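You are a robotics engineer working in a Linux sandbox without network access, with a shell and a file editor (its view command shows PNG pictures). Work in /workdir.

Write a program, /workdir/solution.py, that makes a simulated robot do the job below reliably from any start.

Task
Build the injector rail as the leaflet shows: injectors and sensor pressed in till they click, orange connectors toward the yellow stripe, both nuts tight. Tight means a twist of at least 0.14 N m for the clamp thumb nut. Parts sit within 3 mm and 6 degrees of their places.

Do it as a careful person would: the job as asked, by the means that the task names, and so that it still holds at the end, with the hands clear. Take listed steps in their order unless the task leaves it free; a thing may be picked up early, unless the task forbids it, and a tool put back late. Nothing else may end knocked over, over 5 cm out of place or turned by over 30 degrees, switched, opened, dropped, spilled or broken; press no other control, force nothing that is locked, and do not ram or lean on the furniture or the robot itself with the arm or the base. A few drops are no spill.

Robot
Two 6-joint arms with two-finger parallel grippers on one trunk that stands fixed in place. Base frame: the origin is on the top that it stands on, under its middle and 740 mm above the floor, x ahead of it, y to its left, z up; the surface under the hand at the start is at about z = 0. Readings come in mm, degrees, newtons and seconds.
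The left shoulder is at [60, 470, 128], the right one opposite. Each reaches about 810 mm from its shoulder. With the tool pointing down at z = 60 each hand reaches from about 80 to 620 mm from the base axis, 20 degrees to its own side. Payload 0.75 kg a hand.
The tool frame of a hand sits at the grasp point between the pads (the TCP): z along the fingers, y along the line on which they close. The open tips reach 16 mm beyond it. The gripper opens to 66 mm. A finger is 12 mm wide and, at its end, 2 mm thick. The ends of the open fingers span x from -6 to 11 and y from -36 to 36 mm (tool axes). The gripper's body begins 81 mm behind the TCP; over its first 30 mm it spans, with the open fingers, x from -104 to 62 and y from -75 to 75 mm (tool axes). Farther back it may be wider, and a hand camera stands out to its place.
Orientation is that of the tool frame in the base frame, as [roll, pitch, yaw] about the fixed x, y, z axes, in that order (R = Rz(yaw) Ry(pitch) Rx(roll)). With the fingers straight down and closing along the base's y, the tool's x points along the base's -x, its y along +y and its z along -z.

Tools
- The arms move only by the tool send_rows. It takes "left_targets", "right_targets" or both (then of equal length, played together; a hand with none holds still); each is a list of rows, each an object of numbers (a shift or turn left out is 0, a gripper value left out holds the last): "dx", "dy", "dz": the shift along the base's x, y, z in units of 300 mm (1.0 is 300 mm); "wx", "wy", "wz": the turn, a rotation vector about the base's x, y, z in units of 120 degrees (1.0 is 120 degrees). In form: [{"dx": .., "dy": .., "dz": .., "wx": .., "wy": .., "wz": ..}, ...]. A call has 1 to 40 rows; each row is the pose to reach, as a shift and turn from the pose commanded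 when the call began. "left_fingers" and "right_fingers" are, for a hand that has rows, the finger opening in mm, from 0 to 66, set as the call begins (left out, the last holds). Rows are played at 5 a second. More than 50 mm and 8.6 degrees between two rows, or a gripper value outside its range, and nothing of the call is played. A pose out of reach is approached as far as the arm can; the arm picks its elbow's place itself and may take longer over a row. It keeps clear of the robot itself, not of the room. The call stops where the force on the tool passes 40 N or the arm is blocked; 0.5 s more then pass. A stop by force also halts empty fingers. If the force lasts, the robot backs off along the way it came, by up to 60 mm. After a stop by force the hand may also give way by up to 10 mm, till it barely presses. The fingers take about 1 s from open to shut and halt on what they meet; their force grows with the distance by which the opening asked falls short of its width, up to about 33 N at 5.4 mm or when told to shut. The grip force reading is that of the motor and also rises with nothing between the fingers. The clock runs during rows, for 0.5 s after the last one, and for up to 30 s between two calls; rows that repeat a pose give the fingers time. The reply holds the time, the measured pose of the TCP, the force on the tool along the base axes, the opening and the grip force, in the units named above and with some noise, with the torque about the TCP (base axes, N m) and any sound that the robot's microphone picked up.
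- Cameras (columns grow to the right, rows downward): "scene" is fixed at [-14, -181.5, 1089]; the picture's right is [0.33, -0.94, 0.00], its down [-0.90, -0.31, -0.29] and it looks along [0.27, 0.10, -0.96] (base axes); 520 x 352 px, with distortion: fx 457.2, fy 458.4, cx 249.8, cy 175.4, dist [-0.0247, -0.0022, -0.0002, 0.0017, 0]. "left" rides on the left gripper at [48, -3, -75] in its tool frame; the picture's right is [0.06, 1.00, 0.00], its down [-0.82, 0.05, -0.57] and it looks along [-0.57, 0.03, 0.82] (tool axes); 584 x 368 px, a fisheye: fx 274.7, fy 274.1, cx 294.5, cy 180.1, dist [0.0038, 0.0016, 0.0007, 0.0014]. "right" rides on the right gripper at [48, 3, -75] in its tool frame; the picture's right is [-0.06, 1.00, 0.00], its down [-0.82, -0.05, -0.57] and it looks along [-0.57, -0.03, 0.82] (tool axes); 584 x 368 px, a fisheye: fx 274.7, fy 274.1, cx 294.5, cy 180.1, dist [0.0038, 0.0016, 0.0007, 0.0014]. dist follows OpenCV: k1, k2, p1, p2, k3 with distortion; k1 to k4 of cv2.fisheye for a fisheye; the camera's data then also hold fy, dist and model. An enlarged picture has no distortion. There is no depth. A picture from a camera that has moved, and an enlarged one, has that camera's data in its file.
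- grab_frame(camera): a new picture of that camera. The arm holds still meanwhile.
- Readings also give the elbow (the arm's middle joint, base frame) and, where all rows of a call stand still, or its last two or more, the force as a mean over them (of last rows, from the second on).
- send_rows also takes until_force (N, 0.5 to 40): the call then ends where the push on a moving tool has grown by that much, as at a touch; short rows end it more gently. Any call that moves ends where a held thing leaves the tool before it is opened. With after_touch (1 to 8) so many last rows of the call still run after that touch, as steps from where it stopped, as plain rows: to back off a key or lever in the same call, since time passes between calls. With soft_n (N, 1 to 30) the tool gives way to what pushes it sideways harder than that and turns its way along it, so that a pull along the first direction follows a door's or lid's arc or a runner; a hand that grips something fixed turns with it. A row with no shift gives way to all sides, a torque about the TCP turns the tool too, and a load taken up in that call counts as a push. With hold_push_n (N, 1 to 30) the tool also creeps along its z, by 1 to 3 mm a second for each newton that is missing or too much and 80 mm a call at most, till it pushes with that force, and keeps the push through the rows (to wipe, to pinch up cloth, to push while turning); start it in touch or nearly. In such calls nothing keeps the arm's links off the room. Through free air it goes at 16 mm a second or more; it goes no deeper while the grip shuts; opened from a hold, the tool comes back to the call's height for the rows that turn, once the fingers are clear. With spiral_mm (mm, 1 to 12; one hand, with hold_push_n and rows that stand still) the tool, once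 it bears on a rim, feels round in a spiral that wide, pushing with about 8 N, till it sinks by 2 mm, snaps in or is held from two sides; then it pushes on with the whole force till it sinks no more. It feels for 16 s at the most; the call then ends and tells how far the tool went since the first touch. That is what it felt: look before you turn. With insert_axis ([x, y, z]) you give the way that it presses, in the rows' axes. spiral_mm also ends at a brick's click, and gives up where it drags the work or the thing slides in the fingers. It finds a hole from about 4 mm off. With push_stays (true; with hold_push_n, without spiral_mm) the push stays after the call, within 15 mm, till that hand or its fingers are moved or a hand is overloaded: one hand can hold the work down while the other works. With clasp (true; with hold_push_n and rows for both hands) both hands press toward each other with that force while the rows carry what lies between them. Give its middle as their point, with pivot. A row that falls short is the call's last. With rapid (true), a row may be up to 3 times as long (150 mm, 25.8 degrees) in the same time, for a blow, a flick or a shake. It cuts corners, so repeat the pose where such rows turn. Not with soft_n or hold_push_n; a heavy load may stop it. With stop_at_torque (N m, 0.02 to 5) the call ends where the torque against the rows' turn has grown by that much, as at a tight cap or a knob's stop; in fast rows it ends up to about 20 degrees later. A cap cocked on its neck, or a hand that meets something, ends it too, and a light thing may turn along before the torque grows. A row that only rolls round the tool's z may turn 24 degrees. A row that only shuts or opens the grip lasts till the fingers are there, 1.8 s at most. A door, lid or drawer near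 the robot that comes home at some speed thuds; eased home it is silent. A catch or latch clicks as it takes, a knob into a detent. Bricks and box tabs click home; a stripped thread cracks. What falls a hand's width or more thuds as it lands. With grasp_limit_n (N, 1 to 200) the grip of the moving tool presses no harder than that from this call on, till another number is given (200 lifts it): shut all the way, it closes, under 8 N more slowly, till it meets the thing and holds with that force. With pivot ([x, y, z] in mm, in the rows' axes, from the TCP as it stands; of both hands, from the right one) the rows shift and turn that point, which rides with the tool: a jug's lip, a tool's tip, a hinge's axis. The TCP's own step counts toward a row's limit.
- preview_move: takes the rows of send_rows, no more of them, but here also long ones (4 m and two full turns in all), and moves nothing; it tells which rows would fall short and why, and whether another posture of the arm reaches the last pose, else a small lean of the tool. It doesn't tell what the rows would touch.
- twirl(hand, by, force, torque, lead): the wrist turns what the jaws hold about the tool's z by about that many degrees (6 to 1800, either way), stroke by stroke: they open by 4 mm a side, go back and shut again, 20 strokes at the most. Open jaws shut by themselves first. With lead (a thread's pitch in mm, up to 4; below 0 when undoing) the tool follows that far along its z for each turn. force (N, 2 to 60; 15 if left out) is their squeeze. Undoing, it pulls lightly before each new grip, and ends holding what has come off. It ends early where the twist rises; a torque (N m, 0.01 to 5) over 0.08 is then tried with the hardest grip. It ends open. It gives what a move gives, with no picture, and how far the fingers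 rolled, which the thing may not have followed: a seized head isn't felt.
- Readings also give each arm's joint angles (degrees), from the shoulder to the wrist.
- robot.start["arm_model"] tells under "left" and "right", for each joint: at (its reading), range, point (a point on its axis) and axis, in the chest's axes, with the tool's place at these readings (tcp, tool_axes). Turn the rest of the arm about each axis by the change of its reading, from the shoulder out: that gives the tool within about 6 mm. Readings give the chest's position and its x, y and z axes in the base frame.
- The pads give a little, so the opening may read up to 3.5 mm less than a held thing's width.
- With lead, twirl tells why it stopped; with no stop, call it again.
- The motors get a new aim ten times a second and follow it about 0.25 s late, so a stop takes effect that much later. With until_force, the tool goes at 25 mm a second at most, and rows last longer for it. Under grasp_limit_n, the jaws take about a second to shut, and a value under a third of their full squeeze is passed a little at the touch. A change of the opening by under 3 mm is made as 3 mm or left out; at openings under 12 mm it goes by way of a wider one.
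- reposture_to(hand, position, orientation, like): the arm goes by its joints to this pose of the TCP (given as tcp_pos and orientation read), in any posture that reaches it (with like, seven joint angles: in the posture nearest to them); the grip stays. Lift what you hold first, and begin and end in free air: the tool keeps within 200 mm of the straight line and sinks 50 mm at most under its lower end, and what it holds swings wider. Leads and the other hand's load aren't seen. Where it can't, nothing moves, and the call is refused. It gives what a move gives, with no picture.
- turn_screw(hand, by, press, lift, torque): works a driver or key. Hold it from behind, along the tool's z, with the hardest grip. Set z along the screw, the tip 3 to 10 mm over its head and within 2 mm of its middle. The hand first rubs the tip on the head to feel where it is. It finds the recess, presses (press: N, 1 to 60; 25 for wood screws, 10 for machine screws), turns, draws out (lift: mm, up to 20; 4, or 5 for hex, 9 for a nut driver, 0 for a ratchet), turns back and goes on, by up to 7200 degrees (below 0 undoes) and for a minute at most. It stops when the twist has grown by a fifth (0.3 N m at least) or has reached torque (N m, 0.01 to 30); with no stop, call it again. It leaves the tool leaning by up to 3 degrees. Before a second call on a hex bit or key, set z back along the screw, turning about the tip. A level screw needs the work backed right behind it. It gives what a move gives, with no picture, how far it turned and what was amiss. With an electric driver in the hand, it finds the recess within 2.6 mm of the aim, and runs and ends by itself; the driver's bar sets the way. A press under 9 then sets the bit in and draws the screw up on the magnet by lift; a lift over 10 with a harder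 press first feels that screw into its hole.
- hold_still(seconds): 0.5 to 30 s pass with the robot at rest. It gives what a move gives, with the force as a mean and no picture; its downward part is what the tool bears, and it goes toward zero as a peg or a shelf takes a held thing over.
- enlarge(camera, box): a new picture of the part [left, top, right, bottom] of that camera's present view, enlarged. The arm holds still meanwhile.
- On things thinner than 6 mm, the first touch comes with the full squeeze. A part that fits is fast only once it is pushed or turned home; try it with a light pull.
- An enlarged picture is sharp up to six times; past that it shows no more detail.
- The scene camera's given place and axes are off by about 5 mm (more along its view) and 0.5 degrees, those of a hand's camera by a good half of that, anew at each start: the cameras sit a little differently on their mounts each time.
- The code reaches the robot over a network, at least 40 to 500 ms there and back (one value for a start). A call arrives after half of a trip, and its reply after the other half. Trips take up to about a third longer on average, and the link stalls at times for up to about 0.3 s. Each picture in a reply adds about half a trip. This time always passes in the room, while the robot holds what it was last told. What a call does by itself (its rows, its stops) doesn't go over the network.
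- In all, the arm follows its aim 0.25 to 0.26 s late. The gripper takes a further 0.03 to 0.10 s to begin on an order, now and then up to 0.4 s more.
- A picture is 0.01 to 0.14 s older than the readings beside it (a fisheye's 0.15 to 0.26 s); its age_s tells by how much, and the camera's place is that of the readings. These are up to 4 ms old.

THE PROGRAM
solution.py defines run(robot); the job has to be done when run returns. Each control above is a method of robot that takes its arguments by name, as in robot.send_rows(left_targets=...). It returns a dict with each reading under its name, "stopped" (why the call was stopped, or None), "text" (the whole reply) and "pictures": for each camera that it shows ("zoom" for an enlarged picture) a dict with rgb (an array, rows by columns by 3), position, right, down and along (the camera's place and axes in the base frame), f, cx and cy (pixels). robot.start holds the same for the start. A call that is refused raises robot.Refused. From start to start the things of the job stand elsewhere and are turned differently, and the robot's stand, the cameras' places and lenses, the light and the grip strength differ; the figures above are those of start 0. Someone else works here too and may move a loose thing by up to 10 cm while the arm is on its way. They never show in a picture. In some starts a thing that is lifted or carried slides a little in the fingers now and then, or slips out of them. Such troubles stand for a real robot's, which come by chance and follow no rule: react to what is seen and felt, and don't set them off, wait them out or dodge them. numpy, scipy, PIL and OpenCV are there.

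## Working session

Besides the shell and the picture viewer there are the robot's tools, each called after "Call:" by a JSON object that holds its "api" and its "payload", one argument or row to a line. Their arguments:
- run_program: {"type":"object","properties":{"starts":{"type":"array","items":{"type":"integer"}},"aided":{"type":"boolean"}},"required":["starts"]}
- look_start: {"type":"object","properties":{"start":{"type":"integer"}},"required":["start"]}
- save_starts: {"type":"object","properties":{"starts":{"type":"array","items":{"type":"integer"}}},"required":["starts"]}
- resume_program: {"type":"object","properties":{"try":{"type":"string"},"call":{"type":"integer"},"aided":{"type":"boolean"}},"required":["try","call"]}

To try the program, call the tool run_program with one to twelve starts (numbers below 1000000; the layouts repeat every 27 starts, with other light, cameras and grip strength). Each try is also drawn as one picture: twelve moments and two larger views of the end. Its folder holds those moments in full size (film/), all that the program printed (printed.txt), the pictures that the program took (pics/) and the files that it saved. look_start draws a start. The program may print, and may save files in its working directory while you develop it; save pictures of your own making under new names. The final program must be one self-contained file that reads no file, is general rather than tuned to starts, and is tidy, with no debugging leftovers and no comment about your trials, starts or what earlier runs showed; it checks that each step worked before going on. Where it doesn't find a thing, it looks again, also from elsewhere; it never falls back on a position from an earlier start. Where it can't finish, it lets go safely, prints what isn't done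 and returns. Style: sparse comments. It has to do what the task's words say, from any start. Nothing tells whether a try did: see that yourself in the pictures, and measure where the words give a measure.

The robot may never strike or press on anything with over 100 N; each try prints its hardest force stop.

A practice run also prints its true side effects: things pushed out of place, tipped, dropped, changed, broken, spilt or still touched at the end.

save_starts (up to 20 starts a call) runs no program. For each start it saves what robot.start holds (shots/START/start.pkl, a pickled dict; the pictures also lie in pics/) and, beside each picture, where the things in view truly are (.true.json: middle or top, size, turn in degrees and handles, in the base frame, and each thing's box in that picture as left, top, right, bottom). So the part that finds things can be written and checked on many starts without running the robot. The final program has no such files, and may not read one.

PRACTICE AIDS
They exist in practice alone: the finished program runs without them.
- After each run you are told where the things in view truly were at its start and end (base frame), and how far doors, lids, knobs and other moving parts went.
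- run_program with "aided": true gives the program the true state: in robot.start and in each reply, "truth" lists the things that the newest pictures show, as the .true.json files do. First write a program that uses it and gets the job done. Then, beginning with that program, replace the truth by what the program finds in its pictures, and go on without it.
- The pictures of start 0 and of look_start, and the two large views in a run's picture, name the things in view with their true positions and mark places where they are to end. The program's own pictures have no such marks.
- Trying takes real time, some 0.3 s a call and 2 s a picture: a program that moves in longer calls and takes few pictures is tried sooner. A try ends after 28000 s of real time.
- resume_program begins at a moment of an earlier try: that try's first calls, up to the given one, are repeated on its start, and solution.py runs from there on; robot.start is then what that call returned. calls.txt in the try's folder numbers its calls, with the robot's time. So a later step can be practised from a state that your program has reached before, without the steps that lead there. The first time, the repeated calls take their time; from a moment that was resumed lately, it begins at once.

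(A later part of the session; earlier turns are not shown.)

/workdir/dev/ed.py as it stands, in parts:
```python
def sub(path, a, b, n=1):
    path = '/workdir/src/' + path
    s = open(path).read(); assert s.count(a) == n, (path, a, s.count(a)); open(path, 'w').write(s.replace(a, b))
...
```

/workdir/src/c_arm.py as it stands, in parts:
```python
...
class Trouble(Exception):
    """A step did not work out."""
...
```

```bash
cd /workdir; cat src/f_move.py src/g_plan.py src/h_find.py
```

```text
# ---------------------------------------------------------------- moving about


class Mover:
    """Keeps the arms clear of the things."""

    def __init__(self, robot):
        self.robot = robot
        self.arms = [Arm(robot, 'left'), Arm(robot, 'right')]
        self.things = [Thing('pole', np.eye(4))] + [Thing('foot', shift(60, y, 0)) for y in (470, -470)]

    def of(self, *kinds):
        return [t for t in self.things if t.kind in kinds]

    def others(self, *but):
        return [t for t in self.things if t not in but]

    def room(self, arm, q, floor=30., enough=25.):
        """The least gap between the arm, with what it holds, and the things or a floor."""
        elbow, wrist, _ = skeleton(q + arm.error[:6])
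        tool = arm.tool_at(q)
        points = hand_points(arm.opening)
        if arm.held:
            points = np.vstack([points, apply(arm.hold, arm.held.cloud)])
        points = apply(tool, points)
        things = self.others(arm.held)
        gap = min(clearance(points, things, enough), points[:, 2].min() - floor + enough)
        forearm = apply(arm.base, np.linspace(elbow, wrist, 12))
        return min(gap, clearance(forearm, [t for t in things if t.kind != 'foot'], enough + 40) - 40)

    def raised(self, arm, q, height):
        """Postures that lift the tool to a height, drawing it in where the arm is too short."""
        out, T = [q], arm.tool_at(q)
        while T[2, 3] < height - 1:
            T = shift(0, 0, min(15, height - T[2, 3])) @ T
            for _ in range(12):
                if arm.reaches(T):
                    break
                inward = unit((arm.base[:3, 3] - T[:3, 3]) * (1, 1, 0))
                if arm.solve(T)[2] < LOWEST[2]:
                    T = shift(*3 * inward) @ T
                else:
                    T = nudge(T, np.r_[0, 0, 0, np.cross(Z, inward) * (1.5 if arm.solve(T)[4] > HIGHEST[4] else -1.5)])
            if not arm.reaches(T) or np.abs(arm.solve(T) - out[-1]).max() > 25:
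                break
            out.append(arm.solve(T))
        return out

    def free(self, arm, a, b, gap):
        return all(self.room(arm, q) >= gap for q in [a] + arm.steps(a, b, 20)[::-1])

    def route(self, arm, goal):
        """The legs of a way to a posture: up, across and down."""
        low = min(arm.tool[2, 3], arm.tool_at(goal)[2, 3])
        chance = np.random.default_rng(0)
        for gap, detours in ((24, 0), (14, 0), (14, 25), (5, 25)):
            for height in low + np.array([0, 25, 50, 85, 130, 190]):
                up, down = self.raised(arm, arm.q, height), self.raised(arm, goal, height)[::-1]
                if min(self.room(arm, up[-1]), self.room(arm, down[0])) < gap:
                    continue
                if min(self.room(arm, q, 0) - min(3, self.room(arm, ends, 0) - 1) for leg, ends in ((up, arm.q), (down, goal)) for q in leg) < 0:
                    continue
                if self.free(arm, up[-1], down[0], gap):
                    return up[1:], down[:1], down[1:]
                for _ in range(detours):
                    via = ((up[-1] + down[0]) / 2 + chance.normal(0, (15, 25, 25, 15, 20, 50)) - (0, 20, 0, 0, 0, 0)).clip(LOWEST, HIGHEST)
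                    if self.free(arm, via, up[-1], gap) and self.free(arm, via, down[0], gap):
                        return up[1:], [via, down[0]], down[1:]
        raise Trouble('no clear way for the %s arm' % arm.side)

    def go(self, arm, T):
        if not arm.reaches(T, -1):
            raise Trouble('out of reach')
        for other in self.arms:
            if other is not arm and not other.parked:
                self.park(other)
        self.follow(arm, arm.solve(T))
        arm.parked = False

    def park(self, arm):
        self.follow(arm, arm.solve(pose(downward(), (270, 470 * arm.sign, 260))))
        arm.parked = True

    def follow(self, arm, goal):
        goals = [q for leg in self.route(arm, goal) for q in leg + leg[-1:]]
        arm.drive(goals)


# ---------------------------------------------------------------- choosing grasps

PAD = 3.3  # the middle of the fingertips along the tool's x
# For each part: height of the grasp on its axis, how far the fingertips go past it, the opening to come with, squeeze.
GRIPS = {'seal': (8, 3, 29, 1), 'injector': (71.5, 4.5, 27, 20), 'sensor': (30, 4.5, 32, 20), 'bar': (4, 1, 33, 15), 'nut': (10, 6.5, 33, 10)}


def upright(T):
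    return T[2, 2] > .8


def turned(seat, step=15):
    return [seat @ spin(Z * a) for a in range(0, 360, step)]


def grasp_pose(kind, azimuth, lean):
    """The tool's pose in the part's frame."""
    height, depth, _, _ = GRIPS[kind]
    pad = 0 if kind == 'nut' else PAD
    if kind in ('seal', 'bar', 'nut'):
        depth -= (8.3 - pad) * abs(np.sin(np.radians(lean)))
    return pose(downward(azimuth, lean), Z * height) @ shift(-pad, 0, depth - 16)


def grasps(kind, T):
    """Grasps of a part that rests at T, each with how awkward it is."""
    if kind == 'bar':
        return [(grasp_pose(kind, azimuth, lean), abs(lean) / 15) for azimuth in (0, 180) for lean in (0, -12, 12, -24, 24)]
    if upright(T):
        level = [azimuth for azimuth in range(0, 360, 15) if abs(T[2, :3] @ downward(azimuth)[:, 1]) < .1]
        return [(grasp_pose(kind, azimuth, lean), abs(lean) / 8) for azimuth in level for lean in (0, -12, 12, -24, 24, -45, 45)]
    up = heading(T[2, :2])
    return [(grasp_pose(kind, up + side + roll, lean * sign), abs(roll) / 12 + (lean - 45) / 20 + (sign < 0 and kind == 'injector') * 3)
            for side, sign in ((0, 1), (180, -1)) for roll in (0, -15, 15, -30, 30) for lean in (45, 52, 60, 70, 90)]


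class Planner(Mover):
    def strain(self, arm, poses, fine=False):
        """How near the arm is to its limits at these poses and just over them; for fine work a bent elbow is steadier."""
        q = np.array([arm.solve(poses), arm.solve(shift(0, 0, 25) @ poses)])
        spare = np.minimum(q - LOWEST, HIGHEST - q).min(0)
        cost = (1 - spare / (10, 10, 14, 20, 12, 10)).clip(0) @ (2, 2, 2, 2, 2, 3) + (35 - q[0, ..., 4]).clip(0) / 8 + fine * (68 - q[0, ..., 2]).clip(0) / 4
        return np.where(spare.min(-1) < 0, np.inf, cost)

    def crowding(self, T, opening, thing):
        """How near the open hand is to other things, at T and on its way there."""
        points = apply(T, hand_points(opening))
        if points[:, 2].min() < 1 + min(0, thing.bottom(thing.T)) or apply(T, HAND_BODY)[:, 2].min() < 9:
            return np.inf
        gap = clearance(np.vstack([points, points[::2] + 12 * Z, points[1::2] + 25 * Z]), self.others(thing), 10)
        return np.inf if gap < 1.5 else (10 - gap) / 3

    def carry(self, thing, T, targets, limit=np.inf, fine=False):
        """The best way to take a thing from T to one of the target poses: (cost, arm, grasp, target), or None."""
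        opening, targets, best, options = GRIPS[thing.kind][2], np.array(targets), None, []
        for G, cost in grasps(thing.kind, T):
            for arm in self.arms * bool(G[2, 2] < -.999 or not fine or thing.kind != 'nut'):
                total = cost + self.strain(arm, T @ G) + self.strain(arm, targets @ G, fine)
                options += [(total[k], cost, arm, G, k) for k in np.flatnonzero(total < limit)]
        at_pick, tried = {}, 0
        for total, _, arm, G, k in sorted(options, key=lambda o: o[0]):
            if total >= limit or (best and tried > 60):
                break
            if id(G) not in at_pick:
                at_pick[id(G)] = self.crowding(T @ G, opening, thing)
            total += at_pick[id(G)]
            if total < limit:
                total += self.crowding(targets[k] @ G, opening - 3, thing)
                tried += 1
            if total < limit:
                limit, best = total, (total, arm, G, targets[k])
        return best

    def relay(self, thing, targets, limit):
        """The best first leg to a free spot on the table from where a thing can go on to its targets, or None."""
        if limit < 2.5:
            return None
        round_one = thing.kind in ('seal', 'nut')
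        rest = max(RESTS.get(thing.kind, [np.eye(4)])[:2], key=lambda R: R[2, :3] @ thing.T[2, :3])
        rest = shift(*-apply(rest, thing.centre)[:2], 0) @ rest
        spots = []
        for x, y in itertools.product(range(120, 500, 25), range(-400, 401, 25)):
            near = [norm(arm.base[:2, 3] - (x, y)) for arm in self.arms]
            taker = near[int(np.argmin([norm(arm.base[:3, 3] - targets[0, :3, 3]) for arm in self.arms]))]
            giver = near[int(np.argmin([norm(arm.base[:3, 3] - thing.middle) for arm in self.arms]))]
            if max(taker, giver) < 580 and min(near) > 260:
                gap = clearance(ring(thing.radius * .7, 8, x, y, 12), self.others(thing), 70)
                if gap > 22:
                    spots.append((max(taker, giver, 480) / 15 - gap / 10, x, y))
        best, used = None, []
        for _, x, y in sorted(spots):
            if any(np.hypot(x - u, y - v) < 60 for u, v in used):
                continue
            used.append((x, y))
            for yaw in [0] if round_one else range(0, 360, 30):
                T = shift(x, y, 0) @ spin(Z * yaw) @ rest
                second = self.carry(thing, T, targets, limit, fine=True)
                first = second and self.carry(thing, thing.T, turned(T, 45) if round_one else [T], (limit - second[0]) * 2)
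                if first:
                    limit, best = second[0] + first[0] / 2, first
            if len(used) >= (3 if best else 10):
                break
        return best


# ---------------------------------------------------------------- finding and measuring

WANTED = {'long block': 1, 'square block': 1, 'bar': 1, 'injector': 4, 'sensor': 1, 'nut': 2, 'seal': 4}
STATIONS = [(290, 110), (120, 170), (260, 400), (440, 370), (450, 130), (70, 10), (330, 560), (130, 320), (560, 250), (200, 250), (340, -30)]


def resting(kind, T, slack=1):
    """The spread of a thing's pose where it rests; with slack, it may be propped up."""
    if kind in ('injector', 'sensor') and not upright(T):
        return spread_along(turn(Z * heading(T[:3, 2])), (6, 6, .3 * slack, 4 if kind == 'injector' else .1, .6 * slack, 6))
    return spread_along(np.eye(3), (6, 6, .4 * slack, .5 * slack, .5 * slack, .1 if kind in ('seal', 'nut', 'sensor') else 6))


class Finder(Planner):
    def __init__(self, robot):
        super().__init__(robot)
        self.wanted, self.rail, self.cal = dict(WANTED), None, None

    def state(self, arm, tag, T=None, point=(0, 0, 0)): #dev
        log(f'  t{arm.reply["time_s"]:.0f}', tag, '' if T is None else difference(arm.tool, T, point), 'F', arm.force, 'open', arm.opening, arm.reply[arm.side + '_finger_force'], says(arm)) #dev

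    def show(self, arm, tag, shape, picture, fit, guess): #dev
        n = dump(tag, picture, [(shape, fit.T)], [(fingers(arm.opening), arm.tool)]) #dev
        log(f'  #{n}', tag, '%.2f' % fit.score, fit.count, difference(fit.T, guess, fit.centre), *['%s %.1f' % kv for kv in getattr(fit, 'shares', {}).items()]) #dev

    def screens(self, arm, thing):
        out = [(fingers(arm.opening), arm.tool)]
        if arm.held not in (None, thing):
            out.append((arm.held.shape, arm.tool @ arm.hold))
        if thing is not self.rail:
            out.append((self.rail.shape, self.rail.T))
        return out

    def overlook(self, arm, point, distance=400, lowest=300):
        """Takes the camera to where it looks down on a point, clear of the fingers; false if it cannot."""
        options = []
        for yaw, pitch, roll in itertools.product(range(0, 360, 20), range(-25, 66, 10), (0, -20, 20)):
            T = arm.view(point, distance, downward(yaw, pitch, roll), 15)
            T = shift(0, 0, max(0, lowest - T[2, 3])) @ T
            slant = between(apply(T, arm.mount()[:3, 3]) - point, Z)
            options.append((self.strain(arm, T) + (slant / 15) ** 2 + norm(arm.solve(T) - arm.q) / 90, T))
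        for cost, T in sorted(options, key=lambda o: o[0])[:40]:
            if cost < np.inf and self.room(arm, arm.solve(T)) >= 25:
                self.go(arm, T)
                if not arm.held and arm.opening < 60:
                    arm.grip(66, rows=3)
                return True
        return False

    def nearest_arm(self, point):
        return min(self.arms, key=lambda arm: norm(arm.base[:3, 3] - point) + 60 * arm.parked)

    def tour(self, near=None):
        """Takes the hands over the table, first round a point if one is given, and yields the arm at each stop."""
        stops = [] if near is None else [(self.nearest_arm(near), near * (1, 1, 0) + d) for d in np.vstack([0 * Z, ring(110, 0, n=3)])]
        for stations in (STATIONS[:5], STATIONS[5:]):
            stops += [(arm, np.array([x, y * arm.sign, 0.])) for arm in sorted(self.arms, key=lambda a: a.parked) for x, y in stations]
        for arm, point in stops:
            if self.overlook(arm, point):
                yield arm

    def scene(self):
        return Picture(self.robot.grab_frame(camera='scene')['pictures']['scene'])

    def get_bearings(self):
        """Finds the leaflet and the rail, calibrates the arms on the rail, and then finds the rest."""
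        for arm in self.arms:
            self.park(arm)
        for picture in itertools.chain([self.scene()], (arm.look() for arm in self.tour())):
            for kind in ('leaflet', 'rail'):
                found = [] if self.of(kind) else spot(kind, [View(picture, self.of('leaflet'))])
                log(kind, [('%.2f' % s, T[:2, 3], heading(T[:3, 0])) for s, T in found[:2]], dump('start', picture)) #dev
                if found and found[0][0] > .82:
                    self.things.append(Thing(kind, found[0][1]))
            if self.of('leaflet') and self.of('rail'):
                break
        if not self.of('rail'):
            raise Trouble('the rail is not to be seen')
        self.rail = self.of('rail')[0]
        self.cal = Calibration(self.arms, self.rail)
        for arm in self.arms:
            self.calibrate(arm)
        pictures = []
        for arm in self.tour():
            pictures.append(self.scan(arm, self.wanted))
            if len(pictures) >= 10 and all(len(self.of(kind)) >= n for kind, n in self.wanted.items()):
                break
        for leaflet in self.of('leaflet'):
            found = spot('leaflet', [View(picture) for picture in pictures], near=leaflet.T)
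            log('leaflet', [('%.2f' % s, T[:2, 3], heading(T[:3, 0])) for s, T in found[:2]]) #dev
            if found and found[0][0] > .85:
                leaflet.T = found[0][1]

    def calibrate(self, arm):
        """Finds the arm's errors from the sight of its fingertips, and of the rail from several sides."""
        picture = arm.look(apply(arm.tool, (0, 0, 5)), 110)
        T = arm.tool
        for reach in (8, 1.5):
            fit = Fit(fingers(arm.opening, True), T, picture, reach=reach, spread=(4, 4, 4, .3, .3, .3))
            T = fit.T
        if fit.score > .4:
            self.cal.update(arm, picture, fit, True)
        log(arm.side, 'fingers', fit.score, arm.error[9:]) #dev
        known = False
        for yaw, pitch, roll, distance in ((0, 15, 0, 330), (0, -15, 0, 230), (70, 10, -20, 250), (140, 25, 0, 230), (-70, 10, 20, 250), (-140, 25, 0, 230)):
            point = apply(self.rail.T, (15, 0, 20))
            outward = (point - arm.base[:3, 3]) * (1, 1, 0)
            for back in range(0, 300, 20):
                T = shift(*-back * unit(outward)) @ arm.view(point, distance, downward(heading(outward) + yaw, pitch, roll))
                T[2, 3] = max(T[2, 3], 135)
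                if arm.reaches(T, 4) and self.room(arm, arm.solve(T)) >= 25:
                    self.go(arm, T)
                    known = (known and self.fix_rail(arm, self.rail.T, 0)) or self.spot_rail(arm)
                    break
        log(arm.error, self.cal.x[30:]) #dev

    def fix_rail(self, arm, guess, play=1.):
        """Fits the whole rail near a guess and learns from it; false if it is not there."""
        picture, T = arm.look(apply(guess, (15, 0, 30)), 340), guess
        for reach in (16, 2.5):
            fit = Fit(self.rail.shape, T, picture, self.screens(arm, self.rail), reach, (15, 15, 15, 4, 4, 4), slack=.5)
            T = fit.T
        self.show(arm, 'whole rail', self.rail.shape, picture, fit, self.rail.T) #dev
        if fit.score > .55:
            self.cal.follow(arm, picture, fit, play)
        return fit.score > .55

    def spot_rail(self, arm):
        found = spot('rail', [View(arm.look(), self.of('leaflet'))])
        return any(self.fix_rail(arm, T) for score, T in found[:2] if score > .45)

    def find_rail(self):
        if not any(self.fix_rail(arm, self.rail.T, 9) or self.spot_rail(arm) for arm in self.tour(self.rail.middle)):
            raise Trouble('the rail is not to be seen')
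        for thing in self.things:
            if thing.seat is not None:
                thing.T = self.rail.T @ thing.seat

    def sight_rail(self, arm, point, learn=False, guess=None, spread=(2, 2, 1.2, .4, .4, .6), size=200):
        """The rail as this arm's camera sees it round one of its points; where too little of it shows, as it was last known."""
        guess = self.rail.T if guess is None else guess
        picture = arm.look(apply(guess, point), size)
        for reach in (4, 9):
            fit = Fit(self.rail.shape, guess, picture, self.screens(arm, self.rail), reach, spread, point, .5)
            self.show(arm, 'rail', self.rail.shape, picture, fit, guess) #dev
            if fit.score > .55:
                break
        else:
            if fit.count > 70 and fit.score < .4:
                raise Trouble('the rail is not where it was')
            fit.T, fit.spread = guess, spread
        if learn and fit.score > .6:
            self.cal.follow(arm, picture, fit)
            fit.T = arm.tool @ arm.mount() @ inv(picture.pose) @ fit.T
        return fit

    def identify(self, arm, thing, guesses, reach):
        """The best fit of a resting thing, among guesses, in a close picture."""
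        picture = arm.look(apply(guesses[0], thing.centre), 2 * thing.radius + 2 * reach + 24)
        screens = self.screens(arm, thing)
        fits = [Fit(thing.shape, T, picture, screens, reach, resting(thing.kind, T)) for T in guesses]
        best = max(fits, key=lambda f: f.score)
        if thing.kind in RESTS and best.score > .3:
            for tilts, enough in (([0 * Z], .9), (ring(14, 0, n=4), .8)):
                if best.score < enough:
                    tilted = [nudge(best.T, np.r_[0, 0, norm(a) / 5, a], thing.centre) for a in tilts]
                    propped = max((Fit(thing.shape, T, picture, screens, 4, resting(thing.kind, T, 12)) for T in tilted), key=lambda f: f.score)
                    log('     flat', ['%.2f' % f.score for f in fits], 'propped %.2f' % propped.score, difference(propped.T, best.T, thing.centre)) #dev
                    best = propped if propped.score > best.score + .1 else best
            # Size tells depth poorly: what seems sunk into its support is nearer along the line of sight.
            sight = picture.pose[:3, 3] - apply(best.T, thing.centre)
            level = ground(apply(best.T, thing.centre), self.of('rail', 'long block', 'square block', 'bar'))
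            floor = level * (thing.bottom(guesses[0]) > level - 4) - 2 * (norm(sight) < 220)
            best.T = shift(*sight / sight[2] * max(0, floor - thing.bottom(best.T))) @ best.T
        self.show(arm, thing.kind, thing.shape, picture, best, guesses[0]) #dev
        return best

    def scan(self, arm, kinds):
        """Adds the things that this camera sees well and that are not known yet; gives its wide picture."""
        picture = arm.look()
        dump('wide', picture) #dev
        view, eye = View(picture, self.of('leaflet')), picture.pose[:3, 3]
        for kind in kinds:
            if len(self.of(kind)) >= self.wanted[kind]:
                continue
            small = kind in RESTS
            found = spot(kind, [view], self.of('rail', 'long block', 'square block', 'bar') * small)
            guesses = [(T, apply(T, LOOKS[kind][0][1].mean(0))) for score, T in found if score > (.55 if small else .8)]
            while guesses and len(self.of(kind)) < self.wanted[kind]:
                first = guesses[0][1]
                same = [between(key - eye, first - eye) < 2 for _, key in guesses]
                group = [T for (T, key), alike in zip(guesses, same) if alike and not self.covered(key, eye, kind)]
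                guesses = [g for g, alike in zip(guesses, same) if not alike]
                if group and between(eye - first, Z) < 38:
                    thing = Thing(kind, group[0])
                    fit = self.identify(arm, thing, group, 6)
                    if fit.score > .6:
                        thing.T = fit.T
                        self.things.append(thing)
                        log('FOUND', kind, thing.middle, thing.T[:3, 2]) #dev
        return picture

    def covered(self, point, eye, kind):
        """Whether what shows at a point is a thing that is known already."""
        return any(hidden(apply(inv(t.T), [point]), apply(inv(t.T), eye), t.shape, 9 if t.kind == kind else 2)[0] for t in self.things)

    def search(self, kind, near=None):
        """Looks till one more thing of a kind is found."""
        known = len(self.of(kind))
        for count, arm in enumerate(self.tour(near)):
            self.scan(arm, [kind])
            if len(self.of(kind)) > known or (known and count >= 3):
                return
        raise Trouble('no %s is to be seen' % kind)

    def check_hold(self, arm):
        """Measures how the thing sits in the fingers, between whose pads it can only slide and swivel."""
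        thing, shape = arm.held, arm.held.shape
        if arm.opening < 4:
            raise Trouble('the %s is not in the fingers' % thing.kind)
        if thing.kind == 'seal':
            squash = inv(arm.hold) @ np.diag([1, min(1, (arm.opening + .5) / 18), 1, 1]) @ arm.hold
            shape = [Solid(apply(squash, s.points), s.colour) for s in shape]
        T, grasp = arm.tool @ arm.hold, Z * GRIPS[thing.kind][0]
        picture, screens = arm.look(apply(T, thing.centre), 2 * thing.radius + 30), self.screens(arm, thing)
        fit = Fit(shape, T, picture, screens, 3, spread_along(arm.tool, (1, .3, .5, .15, .15, .2)), grasp)
        swivels = [nudge(fit.T, np.r_[0, 0, 0, arm.tool[:3, 1] * a], grasp) for a in ((0, -12, 12) if fit.score < .65 else (0,))]
        slid = max((Fit(shape, S, picture, screens, 8, spread_along(arm.tool, (4, .3, 4, .15, 6, .2)), grasp) for S in swivels), key=lambda f: f.score)
        log('     firm %.2f slid %.2f' % (fit.score, slid.score), difference(inv(arm.tool) @ slid.T, arm.hold, grasp)) #dev
        fit = slid if slid.score > fit.score + .08 else fit
        self.show(arm, 'hold', shape, picture, fit, T) #dev
        if fit.score < .4:
            raise Trouble('the %s sits badly in the fingers' % thing.kind)
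        arm.hold = inv(arm.tool) @ fit.T
```

```bash
cd /workdir; cat src/i_job.py; cat dev/devkit.py dev/x7.py dev/build.sh dev/s.py
```

```text
# ---------------------------------------------------------------- handling the parts

SEAT = {'seal': 29.5, 'injector': 12.3, 'sensor': 21.5, 'bar': SHOULDER, 'nut': SHOULDER + 8}
MOUTH = {'injector': 40.5, 'sensor': RAIL_TOP}
PECKS = ((0, 0), (1.2, 0), (-1.2, 0), (0, 1.2), (0, -1.2))


class Handler(Finder):
    def __init__(self, robot):
        super().__init__(robot)
        self.last_seen = {}

    def lose(self, thing, place=None):
        self.things.remove(thing)
        self.last_seen[thing.kind] = thing.middle if place is None else place

    def pick(self, arm, thing, G):
        """Takes a thing by the grasp G; false if it did not lie as planned."""
        height, _, width, force = GRIPS[thing.kind]
        planned = thing.T
        arm.grip(width)
        self.go(arm, shift(0, 0, 25) @ planned @ G)
        fit = self.identify(arm, thing, [planned], 12)
        if fit.score < .5:
            log('  GONE') #dev
            self.lose(thing)
            return False
        change = difference(fit.T, planned, thing.centre)
        for other in self.of(*WANTED):
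            if other.distance(thing.middle[None], 70) < 70:
                other.T = shift(*change[:2], 0) @ other.T
        thing.T, T = fit.T, fit.T @ G
        if norm(change[:3]) > 12 or norm(change[3:]) > 10 or not arm.reaches(T) or self.crowding(T, width, thing) == np.inf:
            log('  replan', change) #dev
            return False
        arm.line(shift(0, 0, 15) @ T)
        if self.identify(arm, thing, [thing.T], 3).score < .45:
            log('  GONE late') #dev
            self.lose(thing)
            return False
        arm.line(T, 5)
        arm.settle(T, across=1, along=.8)
        self.state(arm, 'at', T) #dev
        arm.grip(0, force, 6)
        self.state(arm, 'gripped', T) #dev
        arm.held, arm.hold, arm.taken_at = thing, inv(arm.tool) @ thing.T, T
        arm.hold = nudge(arm.hold, np.r_[0, -apply(arm.hold, Z * height)[1], 0, angles(swing(arm.hold[:3, 2], arm.hold[:3, 2] * (1, 0, 1)))], Z * height)
        arm.line(shift(0, 0, 25) @ T)
        self.check_hold(arm)
        return True

    def let_go(self, arm, away=25 * Z):
        thing = arm.held
        thing.T = arm.tool @ arm.hold
        arm.push(0)
        arm.held = None
        arm.grip(GRIPS[thing.kind][2] - 3, rows=3)
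        arm.line(shift(*away) @ arm.tool)

    def lay_down(self, arm, T):
        """Sets the held thing down with the tool near T, as low as both can go."""
        thing = arm.held
        lowest = min(thing.bottom(T @ arm.hold), apply(T, hand_points(arm.opening))[:, 2].min() - 1)
        T = shift(0, 0, max(0, -lowest)) @ T
        self.go(arm, shift(0, 0, 20) @ T)
        arm.settle(T, across=5, along=1, tilt=2)
        self.state(arm, 'laid', T) #dev
        self.let_go(arm)

    def choose(self, kind, targets):
        """Which thing of a kind to take next, and how: (thing, plan, whether the plan is only a first leg)."""
        if kind in self.last_seen or not self.of(kind):
            self.search(kind, self.last_seen.pop(kind, None))
        plans = [(self.carry(thing, thing.T, targets, fine=True), thing) for thing in self.of(kind)]
        for plan, thing in sorted(plans, key=lambda p: p[0][0] if p[0] else np.inf):
            relay = self.relay(thing, targets, plan[0] - 3 if plan else np.inf)
            if relay or plan:
                return thing, relay or plan, bool(relay)
        for thing in self.of(kind):
            self.lose(thing)
        raise Trouble('there is no way to carry the ' + kind)

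    def fetch(self, kind, seats):
        """Takes a thing so that it can go to one of these seats on the rail, by way of the table if need be."""
        for _ in range(8):
            thing, (cost, arm, G, target), relay = self.choose(kind, self.rail.T @ np.array(seats))
            log('plan', thing.kind, 'relay' if relay else 'direct', arm.side, '%.1f' % cost, thing.middle, arm.solve(thing.T @ G), (thing.T @ G)[:3, 2], '->', target[:3, 3], arm.solve(target @ G), (target @ G)[:3, 2]) #dev
            seat = inv(self.rail.T) @ target
            if self.pick(arm, thing, G):
                if not relay:
                    return arm, thing, seat
                self.lay_down(arm, target @ inv(arm.hold))
                thing.T = target
        raise Trouble('could not get hold of the ' + kind)

    def bring(self, arm, place):
        """Carries the held thing to a place on the rail, making sure of the rail from above, and measures it in the fingers."""
        if norm(difference(self.rail.T @ place @ inv(arm.hold), arm.tool)) > 45:
            above = arm.solve(self.rail.T @ place @ inv(arm.hold))
            self.go(arm, arm.tool_at(self.raised(arm, above, arm.tool_at(above)[2, 3] + max(10, 105 - place[2, 3]))[-1]))
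            self.sight_rail(arm, place[:3, 3] * (1, 1, 0) + RAIL_TOP * Z, learn=True, size=300)
        T = self.rail.T @ place @ inv(arm.hold)
        arm.line(T) if norm(difference(T, arm.tool)) < 45 else self.go(arm, T)
        self.check_hold(arm)

    def poise(self, arm, rail, entry, lift):
        """The tool pose from which a dip by lift takes the held thing to its entry pose on the rail."""
        T = rail @ entry @ inv(arm.hold)
        if not arm.reaches(T, -1):
            raise Trouble('out of reach')
        return arm.tool_at(arm.dipped(arm.solve(T), -lift, arm.hold[:3, 3]))

    def align(self, arm, entry, lift, across):
        """Poises the held thing before its entry pose, as the camera sees it and the rail."""
        self.bring(arm, shift(0, 0, 14) @ entry)
        tip = arm.hold[:3, 3]
        for looks in range(6):
            rail = self.sight_rail(arm, entry[:3, 3], learn=looks == 0).T
            T = self.poise(arm, rail, entry, lift)
            self.state(arm, 'align', T, tip) #dev
            if arm.settle(T, tip, 1.3 * across, 1.3, 1.3, tries=0):
                break
            arm.settle(T, tip, across, 1, 1)
        return rail

    def lower(self, arm, rail, goal):
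        """Dips the held thing to a height on the rail, or till it bears on something; gives what is left to go."""
        def left():
            return (inv(rail) @ arm.tool @ arm.hold)[2, 3] - goal

        arm.dip(left(), arm.hold[:3, 3])
        for more in (0, 1, 2):
            self.state(arm, 'lower %.1f' % left()) #dev
            if left() < 1 or (more and arm.force[2] > 3):
                break
            arm.dip(left() + 1 + more, arm.hold[:3, 3], relax=False)
        return left()

    def measure(self, arm, thing, guesses, rail, spread, reach=3.):
        """The pose of a thing that stands on the rail."""
        picture = arm.look(apply(guesses[0], thing.centre), 2 * thing.radius + 30)
        screens = [(fingers(arm.opening), arm.tool), (self.rail.shape, rail)]
        fit = max((Fit(thing.shape, T, picture, screens, reach, spread, slack=.35) for T in guesses), key=lambda f: f.score)
        self.show(arm, 'set ' + thing.kind, thing.shape, picture, fit, guesses[0]) #dev
        if fit.score < .45:
            raise Missing('the %s is not where it was put' % thing.kind)
        return fit.T

    def examine(self, arm, thing, guesses, spread, reach=3., first=False):
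        """Measures a thing from guesses in the rail's frame; gives its pose there, and the rail's. One missed at first sight is lost."""
        rail = self.sight_rail(arm, guesses[0][:3, 3], learn=first).T
        try:
            return inv(rail) @ self.measure(arm, thing, rail @ np.array(guesses), rail, spread, reach), rail
        except Missing:
            if first:
                self.lose(thing)
            raise

    def put(self, thing, seat):
        thing.seat, thing.T = seat, self.rail.T @ seat

    def standing(self, kind):
        """The thing of a kind that has been stood on the rail but is not fast yet, if there is one."""
        return next((thing for thing in self.of(kind) if thing.seat is not None), None)

    def mount(self, thing, seat):
        """Makes a thing a part of the rail's shape."""
        self.things.remove(thing)
        self.wanted[thing.kind] -= 1
        covered = [s for s in self.rail.shape if s.planes is None and norm(s.points.mean(0)[:2] - seat[:2, 3]) < 1]
        self.rail.shape = [s for s in self.rail.shape if s not in covered] + [Solid(apply(seat, s.points), s.colour) for s in thing.shape]

    def sweep(self, arm, q, opening, thing):
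        """The angles between which the last joint can turn, from posture q, without the hand meeting anything."""
        def free(angle):
            points = apply(arm.tool_at(q + ROLL_JOINT * (angle - q[5])), hand_points(opening))
            return clearance(points[points[:, 2] > 110], self.others(thing), 10) > 8

        low, high = q[5], q[5]
        while low > LOWEST[5] + 5 and free(max(low - 10, LOWEST[5] + 5)):
            low = max(low - 10, LOWEST[5] + 5)
        while high < HIGHEST[5] - 5 and free(min(high + 10, HIGHEST[5] - 5)):
            high = min(high + 10, HIGHEST[5] - 5)
        return low, high

    def overhand(self, thing, poses, height, opening):
        """Takes a hand over a thing, coaxial, so that it can turn it through these poses; gives the arm and the grasp."""
        best = np.inf, None, None
        for arm, azimuth in itertools.product(self.arms, range(0, 360, 10)):
            G = pose(downward(azimuth), Z * (height + 16))
            tools = np.array(poses) @ G
            cost = self.strain(arm, tools, True).max() + arm.parked + 2.5 * (thing.kind == 'injector') * (1 - G[1, 0])
            if cost < best[0]:
                cost += max(self.crowding(T, opening, thing) for T in tools)
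            if cost < best[0] and len(poses) > 1:
                low, high = self.sweep(arm, arm.solve(tools[0]), opening, thing)
                cost += 0 if low <= arm.solve(tools[1])[5] <= high else 20
            if cost < best[0]:
                best = cost, arm, G
        _, arm, G = best
        if not arm:
            raise Trouble('cannot reach over the ' + thing.kind)
        arm.grip(opening)
        self.go(arm, shift(0, 0, 28) @ poses[0] @ G)
        return arm, G

    def recover(self):
        """Frees the hands after a mishap; what they still hold goes back to where it was taken."""
        for arm in self.arms:
            thing, place = arm.held, arm.tool[:3, 3]
            if thing:
                with suppress(Trouble):
                    arm.grip(0, GRIPS[thing.kind][3], 6)
                    if arm.opening > 4:
                        self.lay_down(arm, shift(0, 0, 1) @ arm.taken_at)
                        place = thing.middle
                self.lose(thing, place)
                arm.held = None
            if not arm.parked:
                arm.grip(min(66, max(arm.opening + 8, 24)), rows=3)
                arm.drive(self.raised(arm, arm.q, 130))


# ---------------------------------------------------------------- the job


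class Job(Handler):
    def put_seal(self, x):
        arm, thing, seat = self.fetch('seal', turned(shift(x, 0, RAIL_TOP)))
        rail = self.align(arm, shift(0, 0, -1) @ seat, 3.5, .45)
        self.lower(arm, rail, SEAT['seal'])
        self.state(arm, 'down', rail @ seat @ inv(arm.hold), arm.hold[:3, 3]) #dev
        self.let_go(arm)
        seat = shift(0, 0, SEAT['seal'] - RAIL_TOP) @ seat
        cocked = [nudge(seat, np.r_[0, 0, 2, 25 * a], thing.centre) for a in ring(1, 0, n=6)]
        found, rail = self.examine(arm, thing, [seat] + cocked, (1.5, 1.5, 1.5, 10, 10, .1), 2.5, first=True)
        thing.T = rail @ found
        miss = difference(found, seat, thing.centre)
        log('SEAL', miss, tr(arm, 'seal', thing.middle)) #dev
        if between(found[:3, 2], Z) > 8 or norm(miss[:3]) > 3:
            raise Trouble('the seal does not sit in its port')
        self.mount(thing, seat)

    def stand(self, kind, x):
        """Puts an injector or the sensor loosely into its port."""
        mouth = MOUTH[kind]
        arm, thing, seat = self.fetch(kind, turned(shift(x, 0, mouth)))
        for across, along in PECKS:
            side = (seat @ inv(arm.hold))[:3, 1]
            rail = self.align(arm, shift(*(across * np.cross(side, Z) + along * side - Z)) @ seat, 4, .5)
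            left = self.lower(arm, rail, mouth - 6)
            self.state(arm, 'dipped', rail @ seat @ inv(arm.hold), arm.hold[:3, 3]) #dev
            if left < 2:
                break
            arm.line(shift(0, 0, 8) @ arm.tool)
        else:
            raise Trouble('the %s does not enter its port' % kind)
        arm.line(rail @ shift(0, 0, SEAT[kind] + 5 - mouth) @ seat @ inv(arm.hold), 3, learn=0)
        self.state(arm, 'down', rail @ seat @ inv(arm.hold), arm.hold[:3, 3]) #dev
        self.let_go(arm, -25 * arm.tool[:3, 2])
        self.put(thing, shift(0, 0, SEAT[kind] + 2 - mouth) @ seat)
        log('STOOD', tr(arm, thing.kind, thing.middle)) #dev
        return thing

    def press_in(self, kind, x):
        """Stands an injector or the sensor in its port, turns the connector to the stripe, and presses till it clicks."""
        thing, keyed = self.standing(kind) or self.stand(kind, x), kind == 'injector'
        height, width = (65, 22) if keyed else (40, 24)
        spread = (1.2, 1.2, 2, 2, 2, 8 if keyed else .1)
        seat = shift(x, 0, SEAT[kind]) @ spin(Z * 180)
        arm, G = self.overhand(thing, [thing.T] + [self.rail.T @ seat] * keyed, height, width)
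        guesses = [shift(0, 0, up) @ thing.seat @ spin(Z * a) for up in (0, 8) for a in (0, -30, 30)[:1 + 2 * keyed]]
        stood, rail = self.examine(arm, thing, guesses, spread, 4, first=True)
        log('   stands', stood[:3, 3], stood[:3, 2], heading(stood[:3, 0])) #dev
        top = apply(stood, Z * height)
        T = rail @ shift(*top - Z * height) @ spin(Z * heading(stood[:3, 0])) @ G
        arm.heard = ''
        arm.line(T, 5)
        arm.settle(T, across=.5)
        arm.grip(0, 200, 5)
        self.state(arm, 'gripped', T) #dev
        if arm.opening < 4:
            self.lose(thing)
            raise Trouble('missed the ' + kind)
        upright_there = rail @ shift(x, 0, stood[2, 3]) @ spin(Z * heading(stood[:3, 0])) @ G
        if norm(top[:2] - (x, 0)) > 1.5 or stood[2, 3] > seat[2, 3] + 5:
            arm.settle(upright_there, across=.6, tries=4)
            arm.push(5)
            self.state(arm, 'righted', upright_there) #dev
        if keyed:
            arm.roll(arm.q[5] + arm.solve(rail @ seat @ G)[5] - arm.solve(T)[5], 12)
            self.put(thing, shift(0, 0, 2) @ seat)
            for _ in range(4):
                stood, _ = self.examine(arm, thing, [thing.seat @ spin(Z * a) for a in (0, -20, 20)], spread)
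                askew = wrap(heading(stood[:3, 0]) - 180)
                log('   askew %.1f' % askew, tr(arm, thing.kind, thing.middle)) #dev
                if abs(askew) < 1.5:
                    break
                arm.roll(arm.q[5] + askew)
        T = arm.tool
        with suppress(Stopped):
            for force in (8, 14, 20, 25, 29, 33, 37, 41, 45, 49):
                if 'snap' not in arm.heard:
                    arm.push(force)
                    self.state(arm, 'push %d' % force, T) #dev
        arm.push(0)
        arm.grip(width, rows=3)
        arm.line(shift(0, 0, 28) @ T)
        stood, _ = self.examine(arm, thing, [seat, shift(0, 0, 8) @ seat], spread, 4)
        log('PRESSED', arm.heard, stood[:3, 3], stood[:3, 2], heading(stood[:3, 0]), tr(arm, thing.kind, thing.middle), tr(arm, 'rail', thing.middle)) #dev
        if 'snap' not in arm.heard:
            raise Trouble('the %s did not click' % kind)
        self.mount(thing, seat)

    def put_bar(self):
        arm, thing, seat = self.fetch('bar', turned(shift(0, 0, STUD_TOP), 180))
        for across, along in PECKS:
            # The bar hides the rail below it, so the rail is sighted from either side.
            self.bring(arm, shift(0, 32, 14) @ seat)
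            fit = self.sight_rail(arm, seat[:3, 3], size=400)
            arm.line(self.rail.T @ shift(0, -32, 14) @ seat @ inv(arm.hold))
            rail = self.sight_rail(arm, seat[:3, 3], guess=fit.T, spread=fit.spread, size=400).T
            T = self.poise(arm, rail, shift(along, across, 0) @ seat, 3)
            arm.line(shift(0, 0, 6) @ T)
            self.check_hold(arm)
            T = self.poise(arm, rail, shift(along, across, 0) @ seat, 3)
            arm.settle(T, arm.hold[:3, 3], .4, 1, .3)
            self.state(arm, 'poised', T, arm.hold[:3, 3]) #dev
            if self.lower(arm, rail, STUD_TOP - 6) < 2:
                break
            arm.line(shift(0, 0, 14) @ arm.tool)
        else:
            raise Trouble('the bar does not go over the studs')
        arm.line(shift(0, 0, SHOULDER + 2 - (inv(rail) @ arm.tool @ arm.hold)[2, 3]) @ arm.tool, 3, learn=0)
        self.state(arm, 'down', rail @ seat @ inv(arm.hold), arm.hold[:3, 3]) #dev
        self.let_go(arm, 40 * Z)
        seat = shift(0, 0, SHOULDER - STUD_TOP) @ seat
        picture = arm.look(apply(rail @ seat, thing.centre), 400)
        fit = Fit(thing.shape, rail @ seat, picture, [(fingers(arm.opening), arm.tool)], 4, spread_along(rail, (1, 1, 5, .5, 3, .5)), thing.centre)
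        self.show(arm, 'set bar', thing.shape, picture, fit, rail @ seat) #dev
        log('BAR', tr(arm, 'bar', thing.middle)) #dev
        thing.T = fit.T
        if fit.score < .5 or abs(difference(fit.T, rail @ seat, thing.centre)[2]) > 3.5:
            raise Trouble('the bar does not lie on the shoulders of the studs')
        self.mount(thing, seat)

    def start_nut(self, x):
        """Sets a nut on its stud. A touch beside the hole tells the stud's height; in place, the nut sinks below that."""
        arm, thing, seat = self.fetch('nut', turned(shift(x, 0, STUD_TOP)))
        arm.grip(0, 200, 3)
        side = (seat @ inv(arm.hold))[:3, 1]
        rail = self.align(arm, shift(*2.5 * side) @ seat, 3, .5)
        over = self.lower(arm, rail, STUD_TOP - 4.5) - 4.5
        log('   over', over, tr(arm, 'nut', (rail @ seat)[:3, 3])) #dev
        if abs(over) > 3.3:
            raise Trouble('the nut misses the stud')
        sight = arm.tool[:3, :3] @ (arm.hold - arm.mount())[:3, 3]
        rail = shift(*sight / sight[2] * over) @ rail
        for across, along in PECKS:
            arm.dip(-3.5, arm.hold[:3, 3])
            arm.settle(self.poise(arm, rail, shift(*.7 * (across * np.cross(side, Z) + along * side)) @ seat, 3), arm.hold[:3, 3], .3, 1.2, 1)
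            self.state(arm, 'peck', rail @ seat @ inv(arm.hold), arm.hold[:3, 3]) #dev
            left = self.lower(arm, rail, STUD_TOP - 4.5)
            log('   left', left, tr(arm, 'nut', (rail @ seat)[:3, 3]), tr(arm, 'rail', thing.middle)) #dev
            if left < 3.5:
                break
        else:
            raise Trouble('the nut does not go onto the stud')
        self.let_go(arm)
        self.put(thing, shift(x, 0, STUD_TOP - 2))
        return thing

    def screw_on(self, x):
        """Runs a nut down in strokes of the wrist, each centred on it anew, and tightens it."""
        thing = self.standing('nut') or self.start_nut(x)
        arm, G = self.overhand(thing, [thing.T], 3.5, 31)
        found, rail = self.examine(arm, thing, [thing.seat], (2, 2, .5, .3, .3, .1), 4, first=True)
        log('  nut at', found[:3, 3]) #dev
        low, high = self.sweep(arm, arm.solve(thing.T @ G), 31, thing)
        place = apply(rail, thing.seat[:3, 3])

        def seen():
            return self.measure(arm, thing, [pose(None, place)], shift(*place - apply(rail, thing.seat[:3, 3])) @ rail, (2, 2, .01, .3, .3, .1), 5)[:3, 3]

        def centre(point):
            arm.settle(pose(downward(heading(arm.tool[:3, 0]) + 180), point + G[:3, 3]), across=.35, along=1, tilt=.7)

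        # Seen from two sides, the nut shows how far the camera is off the wrist's axis.
        arm.roll(min(high, low + 180))
        centre(place)
        before, axes = seen(), arm.tool[:2, :2]
        arm.roll(low)
        friction = np.median([arm.roll(arm.q[5] + 3) and arm.torque[2] for _ in range(5)])
        bias = np.linalg.solve(axes - arm.tool[:2, :2] + .05 * np.eye(2), (before - seen())[:2]).clip(-2.5, 2.5)
        log('  sweep', low, high, 'friction', friction, 'bias', bias) #dev
        turns, twists = 0, []
        while turns < 10 and len(twists) < 5 and not (twists and max(twists) > .25 - .02 * len(twists)):
            place[:2] = seen()[:2] - arm.tool[:2, :2] @ bias
            centre(place)
            self.state(arm, 'centred %.1f' % turns, pose(None, place + G[:3, 3])) #dev
            start = arm.q[5]
            arm.grip(0, 200, 5)
            if not arm.roll(high, 8, stop_at_torque=.1):
                twists += self.tighten(arm, high, friction)
            self.state(arm, 'turned', pose(None, place + G[:3, 3])) #dev
            turns += (arm.q[5] - start) / 360
            sunk = min((arm.q[5] - start) / 360, thing.seat[2, 3] - SEAT['nut'])
            self.put(thing, shift(0, 0, -sunk) @ thing.seat)
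            place[2] -= sunk
            arm.grip(31, rows=3)
            arm.roll(low)
        arm.line(shift(0, 0, 25) @ arm.tool)
        log('NUT', turns, twists, tr(arm, 'nut', thing.middle), tr(arm, 'rail', thing.middle)) #dev
        if max(twists + [0]) < .17:
            raise Trouble('the nut does not come tight')
        self.mount(thing, shift(x, 0, SEAT['nut']))
        self.find_rail()

    def tighten(self, arm, limit, friction):
        """Turns on in small steps till the twist is enough or the fingers slip; gives the twist reached, if it had begun to rise."""
        readings, most = [0], 0
        for _ in range(22):
            if arm.q[5] > limit - 3:
                break
            arm.roll(arm.q[5] + 3)
            readings.append(arm.torque[2] - friction)
            twist = np.mean(readings[-2:])
            most = max(most, twist)
            if twist > .25 or twist < most - .08:
                break
        log('  twist', np.array(readings)) #dev
        return [most] * bool(most > .1)

    def insist(self, step, *args):
        """Tries a step till it has worked, looking again after each mishap."""
        mishap = None
        for _ in range(8):
            try:
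                if mishap:
                    self.recover()
                    self.find_rail()
                return step(*args)
            except (Trouble, self.robot.Refused) as trouble:
                log('TROUBLE', repr(trouble)) #dev
                mishap = trouble
        raise Trouble(mishap)

    def steps(self):
        out = [('seal %d' % (k + 1), self.put_seal, x) for k, x in enumerate(PORTS)]
        out += [('injector %d' % (k + 1), self.press_in, 'injector', x) for k, x in enumerate(PORTS)]
        out += [('sensor', self.press_in, 'sensor', SENSOR_PORT), ('clamp bar', self.put_bar)]
        return out + [('thumb nut %d' % (k + 1), self.screw_on, x) for k, x in enumerate(STUDS)]


# ---- development aids
import pickle as _pk, os as _os, time as _time
np.set_printoptions(precision=2, suppress=True, linewidth=200)
_F = open('out.txt', 'w', buffering=1); _N = [0]; _os.makedirs('dbg', exist_ok=True)
def log(*a): print(*a, file=_F)
def dump(tag, picture, items=(), screens=()):
    im = np.ascontiguousarray(picture.rgb[:, :, ::-1]); eye = inv(picture.pose)
    for (shape, T), col in zip(items, [(0, 255, 255), (255, 255, 0), (255, 0, 255), (0, 255, 0)] * 9):
        for x, y in outline(shape, eye @ T, picture, [(s, eye @ S) for s, S in screens])[1]:
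            cv2.circle(im, (int(x * 16), int(y * 16)), 10, col, -1, cv2.LINE_AA, 4)
    _N[0] += 1; name = f'dbg/{_N[0]:03d}_{tag.replace(" ", "_")}'
    cv2.imwrite(name + '.jpg', im, [1, 92])
    _pk.dump(dict(data=picture.data, pose=picture.pose, items=[T for _, T in items], screens=screens and [S for _, S in screens]), open(name + '.pkl', 'wb'))
    return _N[0]
def truth_things(truth):
    out = []
    for t in truth:
        c, yaw, n = np.array(t['centre']), t['yaw'], t['name']; flat = pose(turn(Z * yaw), c * [1, 1, 0])
        if n == 'injector rail body': out.append(Thing('rail', flat @ shift(-12.5, 0, 0)))
        elif n == 'injector seal': out.append(Thing('seal', flat))
        elif n == 'clamp bar': out.append(Thing('bar', flat))
        elif n == 'clamp thumb nut': out.append(Thing('nut', flat))
        elif n == 'injector block': out.append(Thing('long block', flat))
        elif n == 'sensor block': out.append(Thing('square block', flat))
        elif n == 'leaflet': out.append(Thing('leaflet', flat @ shift(0, -96.5, 0)))
        elif n == 'gas injector': out.append(Thing('injector', flat @ shift(0, 0, 11) @ spin(-Z * 90) @ spin(Y * 90) @ spin(-Z * 10) @ shift(0, -7, -39)))
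        elif n == 'pressure sensor': out.append(Thing('sensor', flat @ shift(0, 0, 10.4) @ spin(Y * 90) @ shift(0, 0, -23)))
    return out
NAMES = {'seal': 'injector seal', 'injector': 'gas injector', 'sensor': 'pressure sensor', 'bar': 'clamp bar', 'nut': 'clamp thumb nut', 'rail': 'injector rail body'}
def tr(arm, kind, p):
    if 'truth' not in arm.robot.start: return ''
    c = [t for t in arm.robot.grab_frame(camera=arm.side).get('truth', []) if t['name'] == NAMES[kind]]
    if not c: return None
    t = min(c, key=lambda t: norm(np.array(t['centre'][:2]) - p[:2])); return t['centre'], t['yaw'], t.get('tilt')
def says(arm): return ' | '.join(l for l in arm.reply['text'].split('\n') if not l.startswith(('left', 'right', 'chest', 'time_s')))
def save(J, name):
    _pk.dump((J.cal.x, J.cal.P, J.wanted, [(t.kind, t.T, [(s.points, s.colour) for s in t.shape], t.seat) for t in J.things], [(a.aim, a.lag, a.parked, a.hold, a.held and J.things.index(a.held), a.taken_at) for a in J.arms]), open(name + '.pkl', 'wb'))
    log('SAVED', name, max(a.reply['time_s'] for a in J.arms), 'cpu %.0f' % _time.process_time())
def resumed(robot, path):
    s = dict(robot.hold_still(seconds=.5)); s['pictures'] = {}
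    for c in ('left', 'right'):
        r = robot.grab_frame(camera=c); s['pictures'][c] = r['pictures'][c]
    if 'truth' in r: s['truth'] = r['truth']
    robot.start = s
    J = Job(robot); x, P, J.wanted, things, arms = _pk.load(open(path, 'rb')); J.things = []
    for k, T, shape, *seat in things:
        t = Thing(k, T); t.shape = [Solid(*s) for s in shape]; J.things.append(t); t.seat = seat[0] if seat else None
    J.rail = J.of('rail')[0]; J.cal = Calibration(J.arms, J.rail); J.cal.x, J.cal.P = x, P; J.cal.publish()
    for a, (aim, lag, parked, hold, held, at) in zip(J.arms, arms): a.aim, a.lag, a.parked, a.hold, a.held, a.doubt, a.taken_at = aim, lag, parked, hold, held and J.things[held], 0, at
    return J
def run(robot):
    J = Job(robot)
    try:
        J.get_bearings(); save(J, 'found')
        for name, step, *args in J.steps():
            log('=====', name); J.insist(step, *args); save(J, name.replace(' ', ''))
        log('DONE')
    except Exception:
        import traceback; log(traceback.format_exc())
    for a in J.arms: J.park(a)
#!/bin/bash
# build.sh EXPERIMENT : sources + aids + experiment -> solution.py
cd /workdir; cat src/[a-z]_*.py dev/devkit.py $1 > solution.py; python3 -m py_compile solution.py
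#!/usr/bin/env python3
# summary of the last N runs
import sys, glob, re, os
runs = sorted(glob.glob('/workdir/runs/*'))
n = int(sys.argv[1]) if len(sys.argv) > 1 else 1
for r in runs[-n:]:
    p = r + '/out.txt'
    if not os.path.exists(p): print(r, 'no out'); continue
    L = open(p).read().split('\n'); step = ''
    print('#####', os.path.basename(r), [l for l in L if l.startswith('SAVED')][-1:], 'DONE' if 'DONE' in L else 'NOT DONE', 'relays', sum(' relay ' in l for l in L))
    for i, l in enumerate(L):
        if l.startswith('====='): step = l[6:]
        if re.search('TROUBLE|STOP(?! .*torque)|GONE|RAIL MOVED|Error|^NUT|replan', l): print('  ', i + 1, step, '|', l.strip()[:200])
```

```bash
cd /workdir/dev; cat ed.py; python3 - <<'E'
from ed import *
sub('i_job.py', "            if left < 3.5:\n                break\n        else:\n            raise Trouble('the nut does not go onto the stud')", "            if left < 3.9:\n                break\n        else:\n            raise Trouble('the nut does not go onto the stud')")
E
cd /workdir; grep -n "left < 3" src/i_job.py; dev/build.sh dev/x7.py
```

```text
def sub(path, a, b, n=1):
    path = '/workdir/src/' + path
    s = open(path).read(); assert s.count(a) == n, (path, a, s.count(a)); open(path, 'w').write(s.replace(a, b))
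def between_marks(path, a, b, new):
    path = '/workdir/src/' + path
    s = open(path).read(); assert s.count(a) == 1, (a, s.count(a)); i = s.index(a); j = s.index(b, i + 1) if b else len(s)
    open(path, 'w').write(s[:i] + new + s[j:])
365:            if left < 3.9:
```

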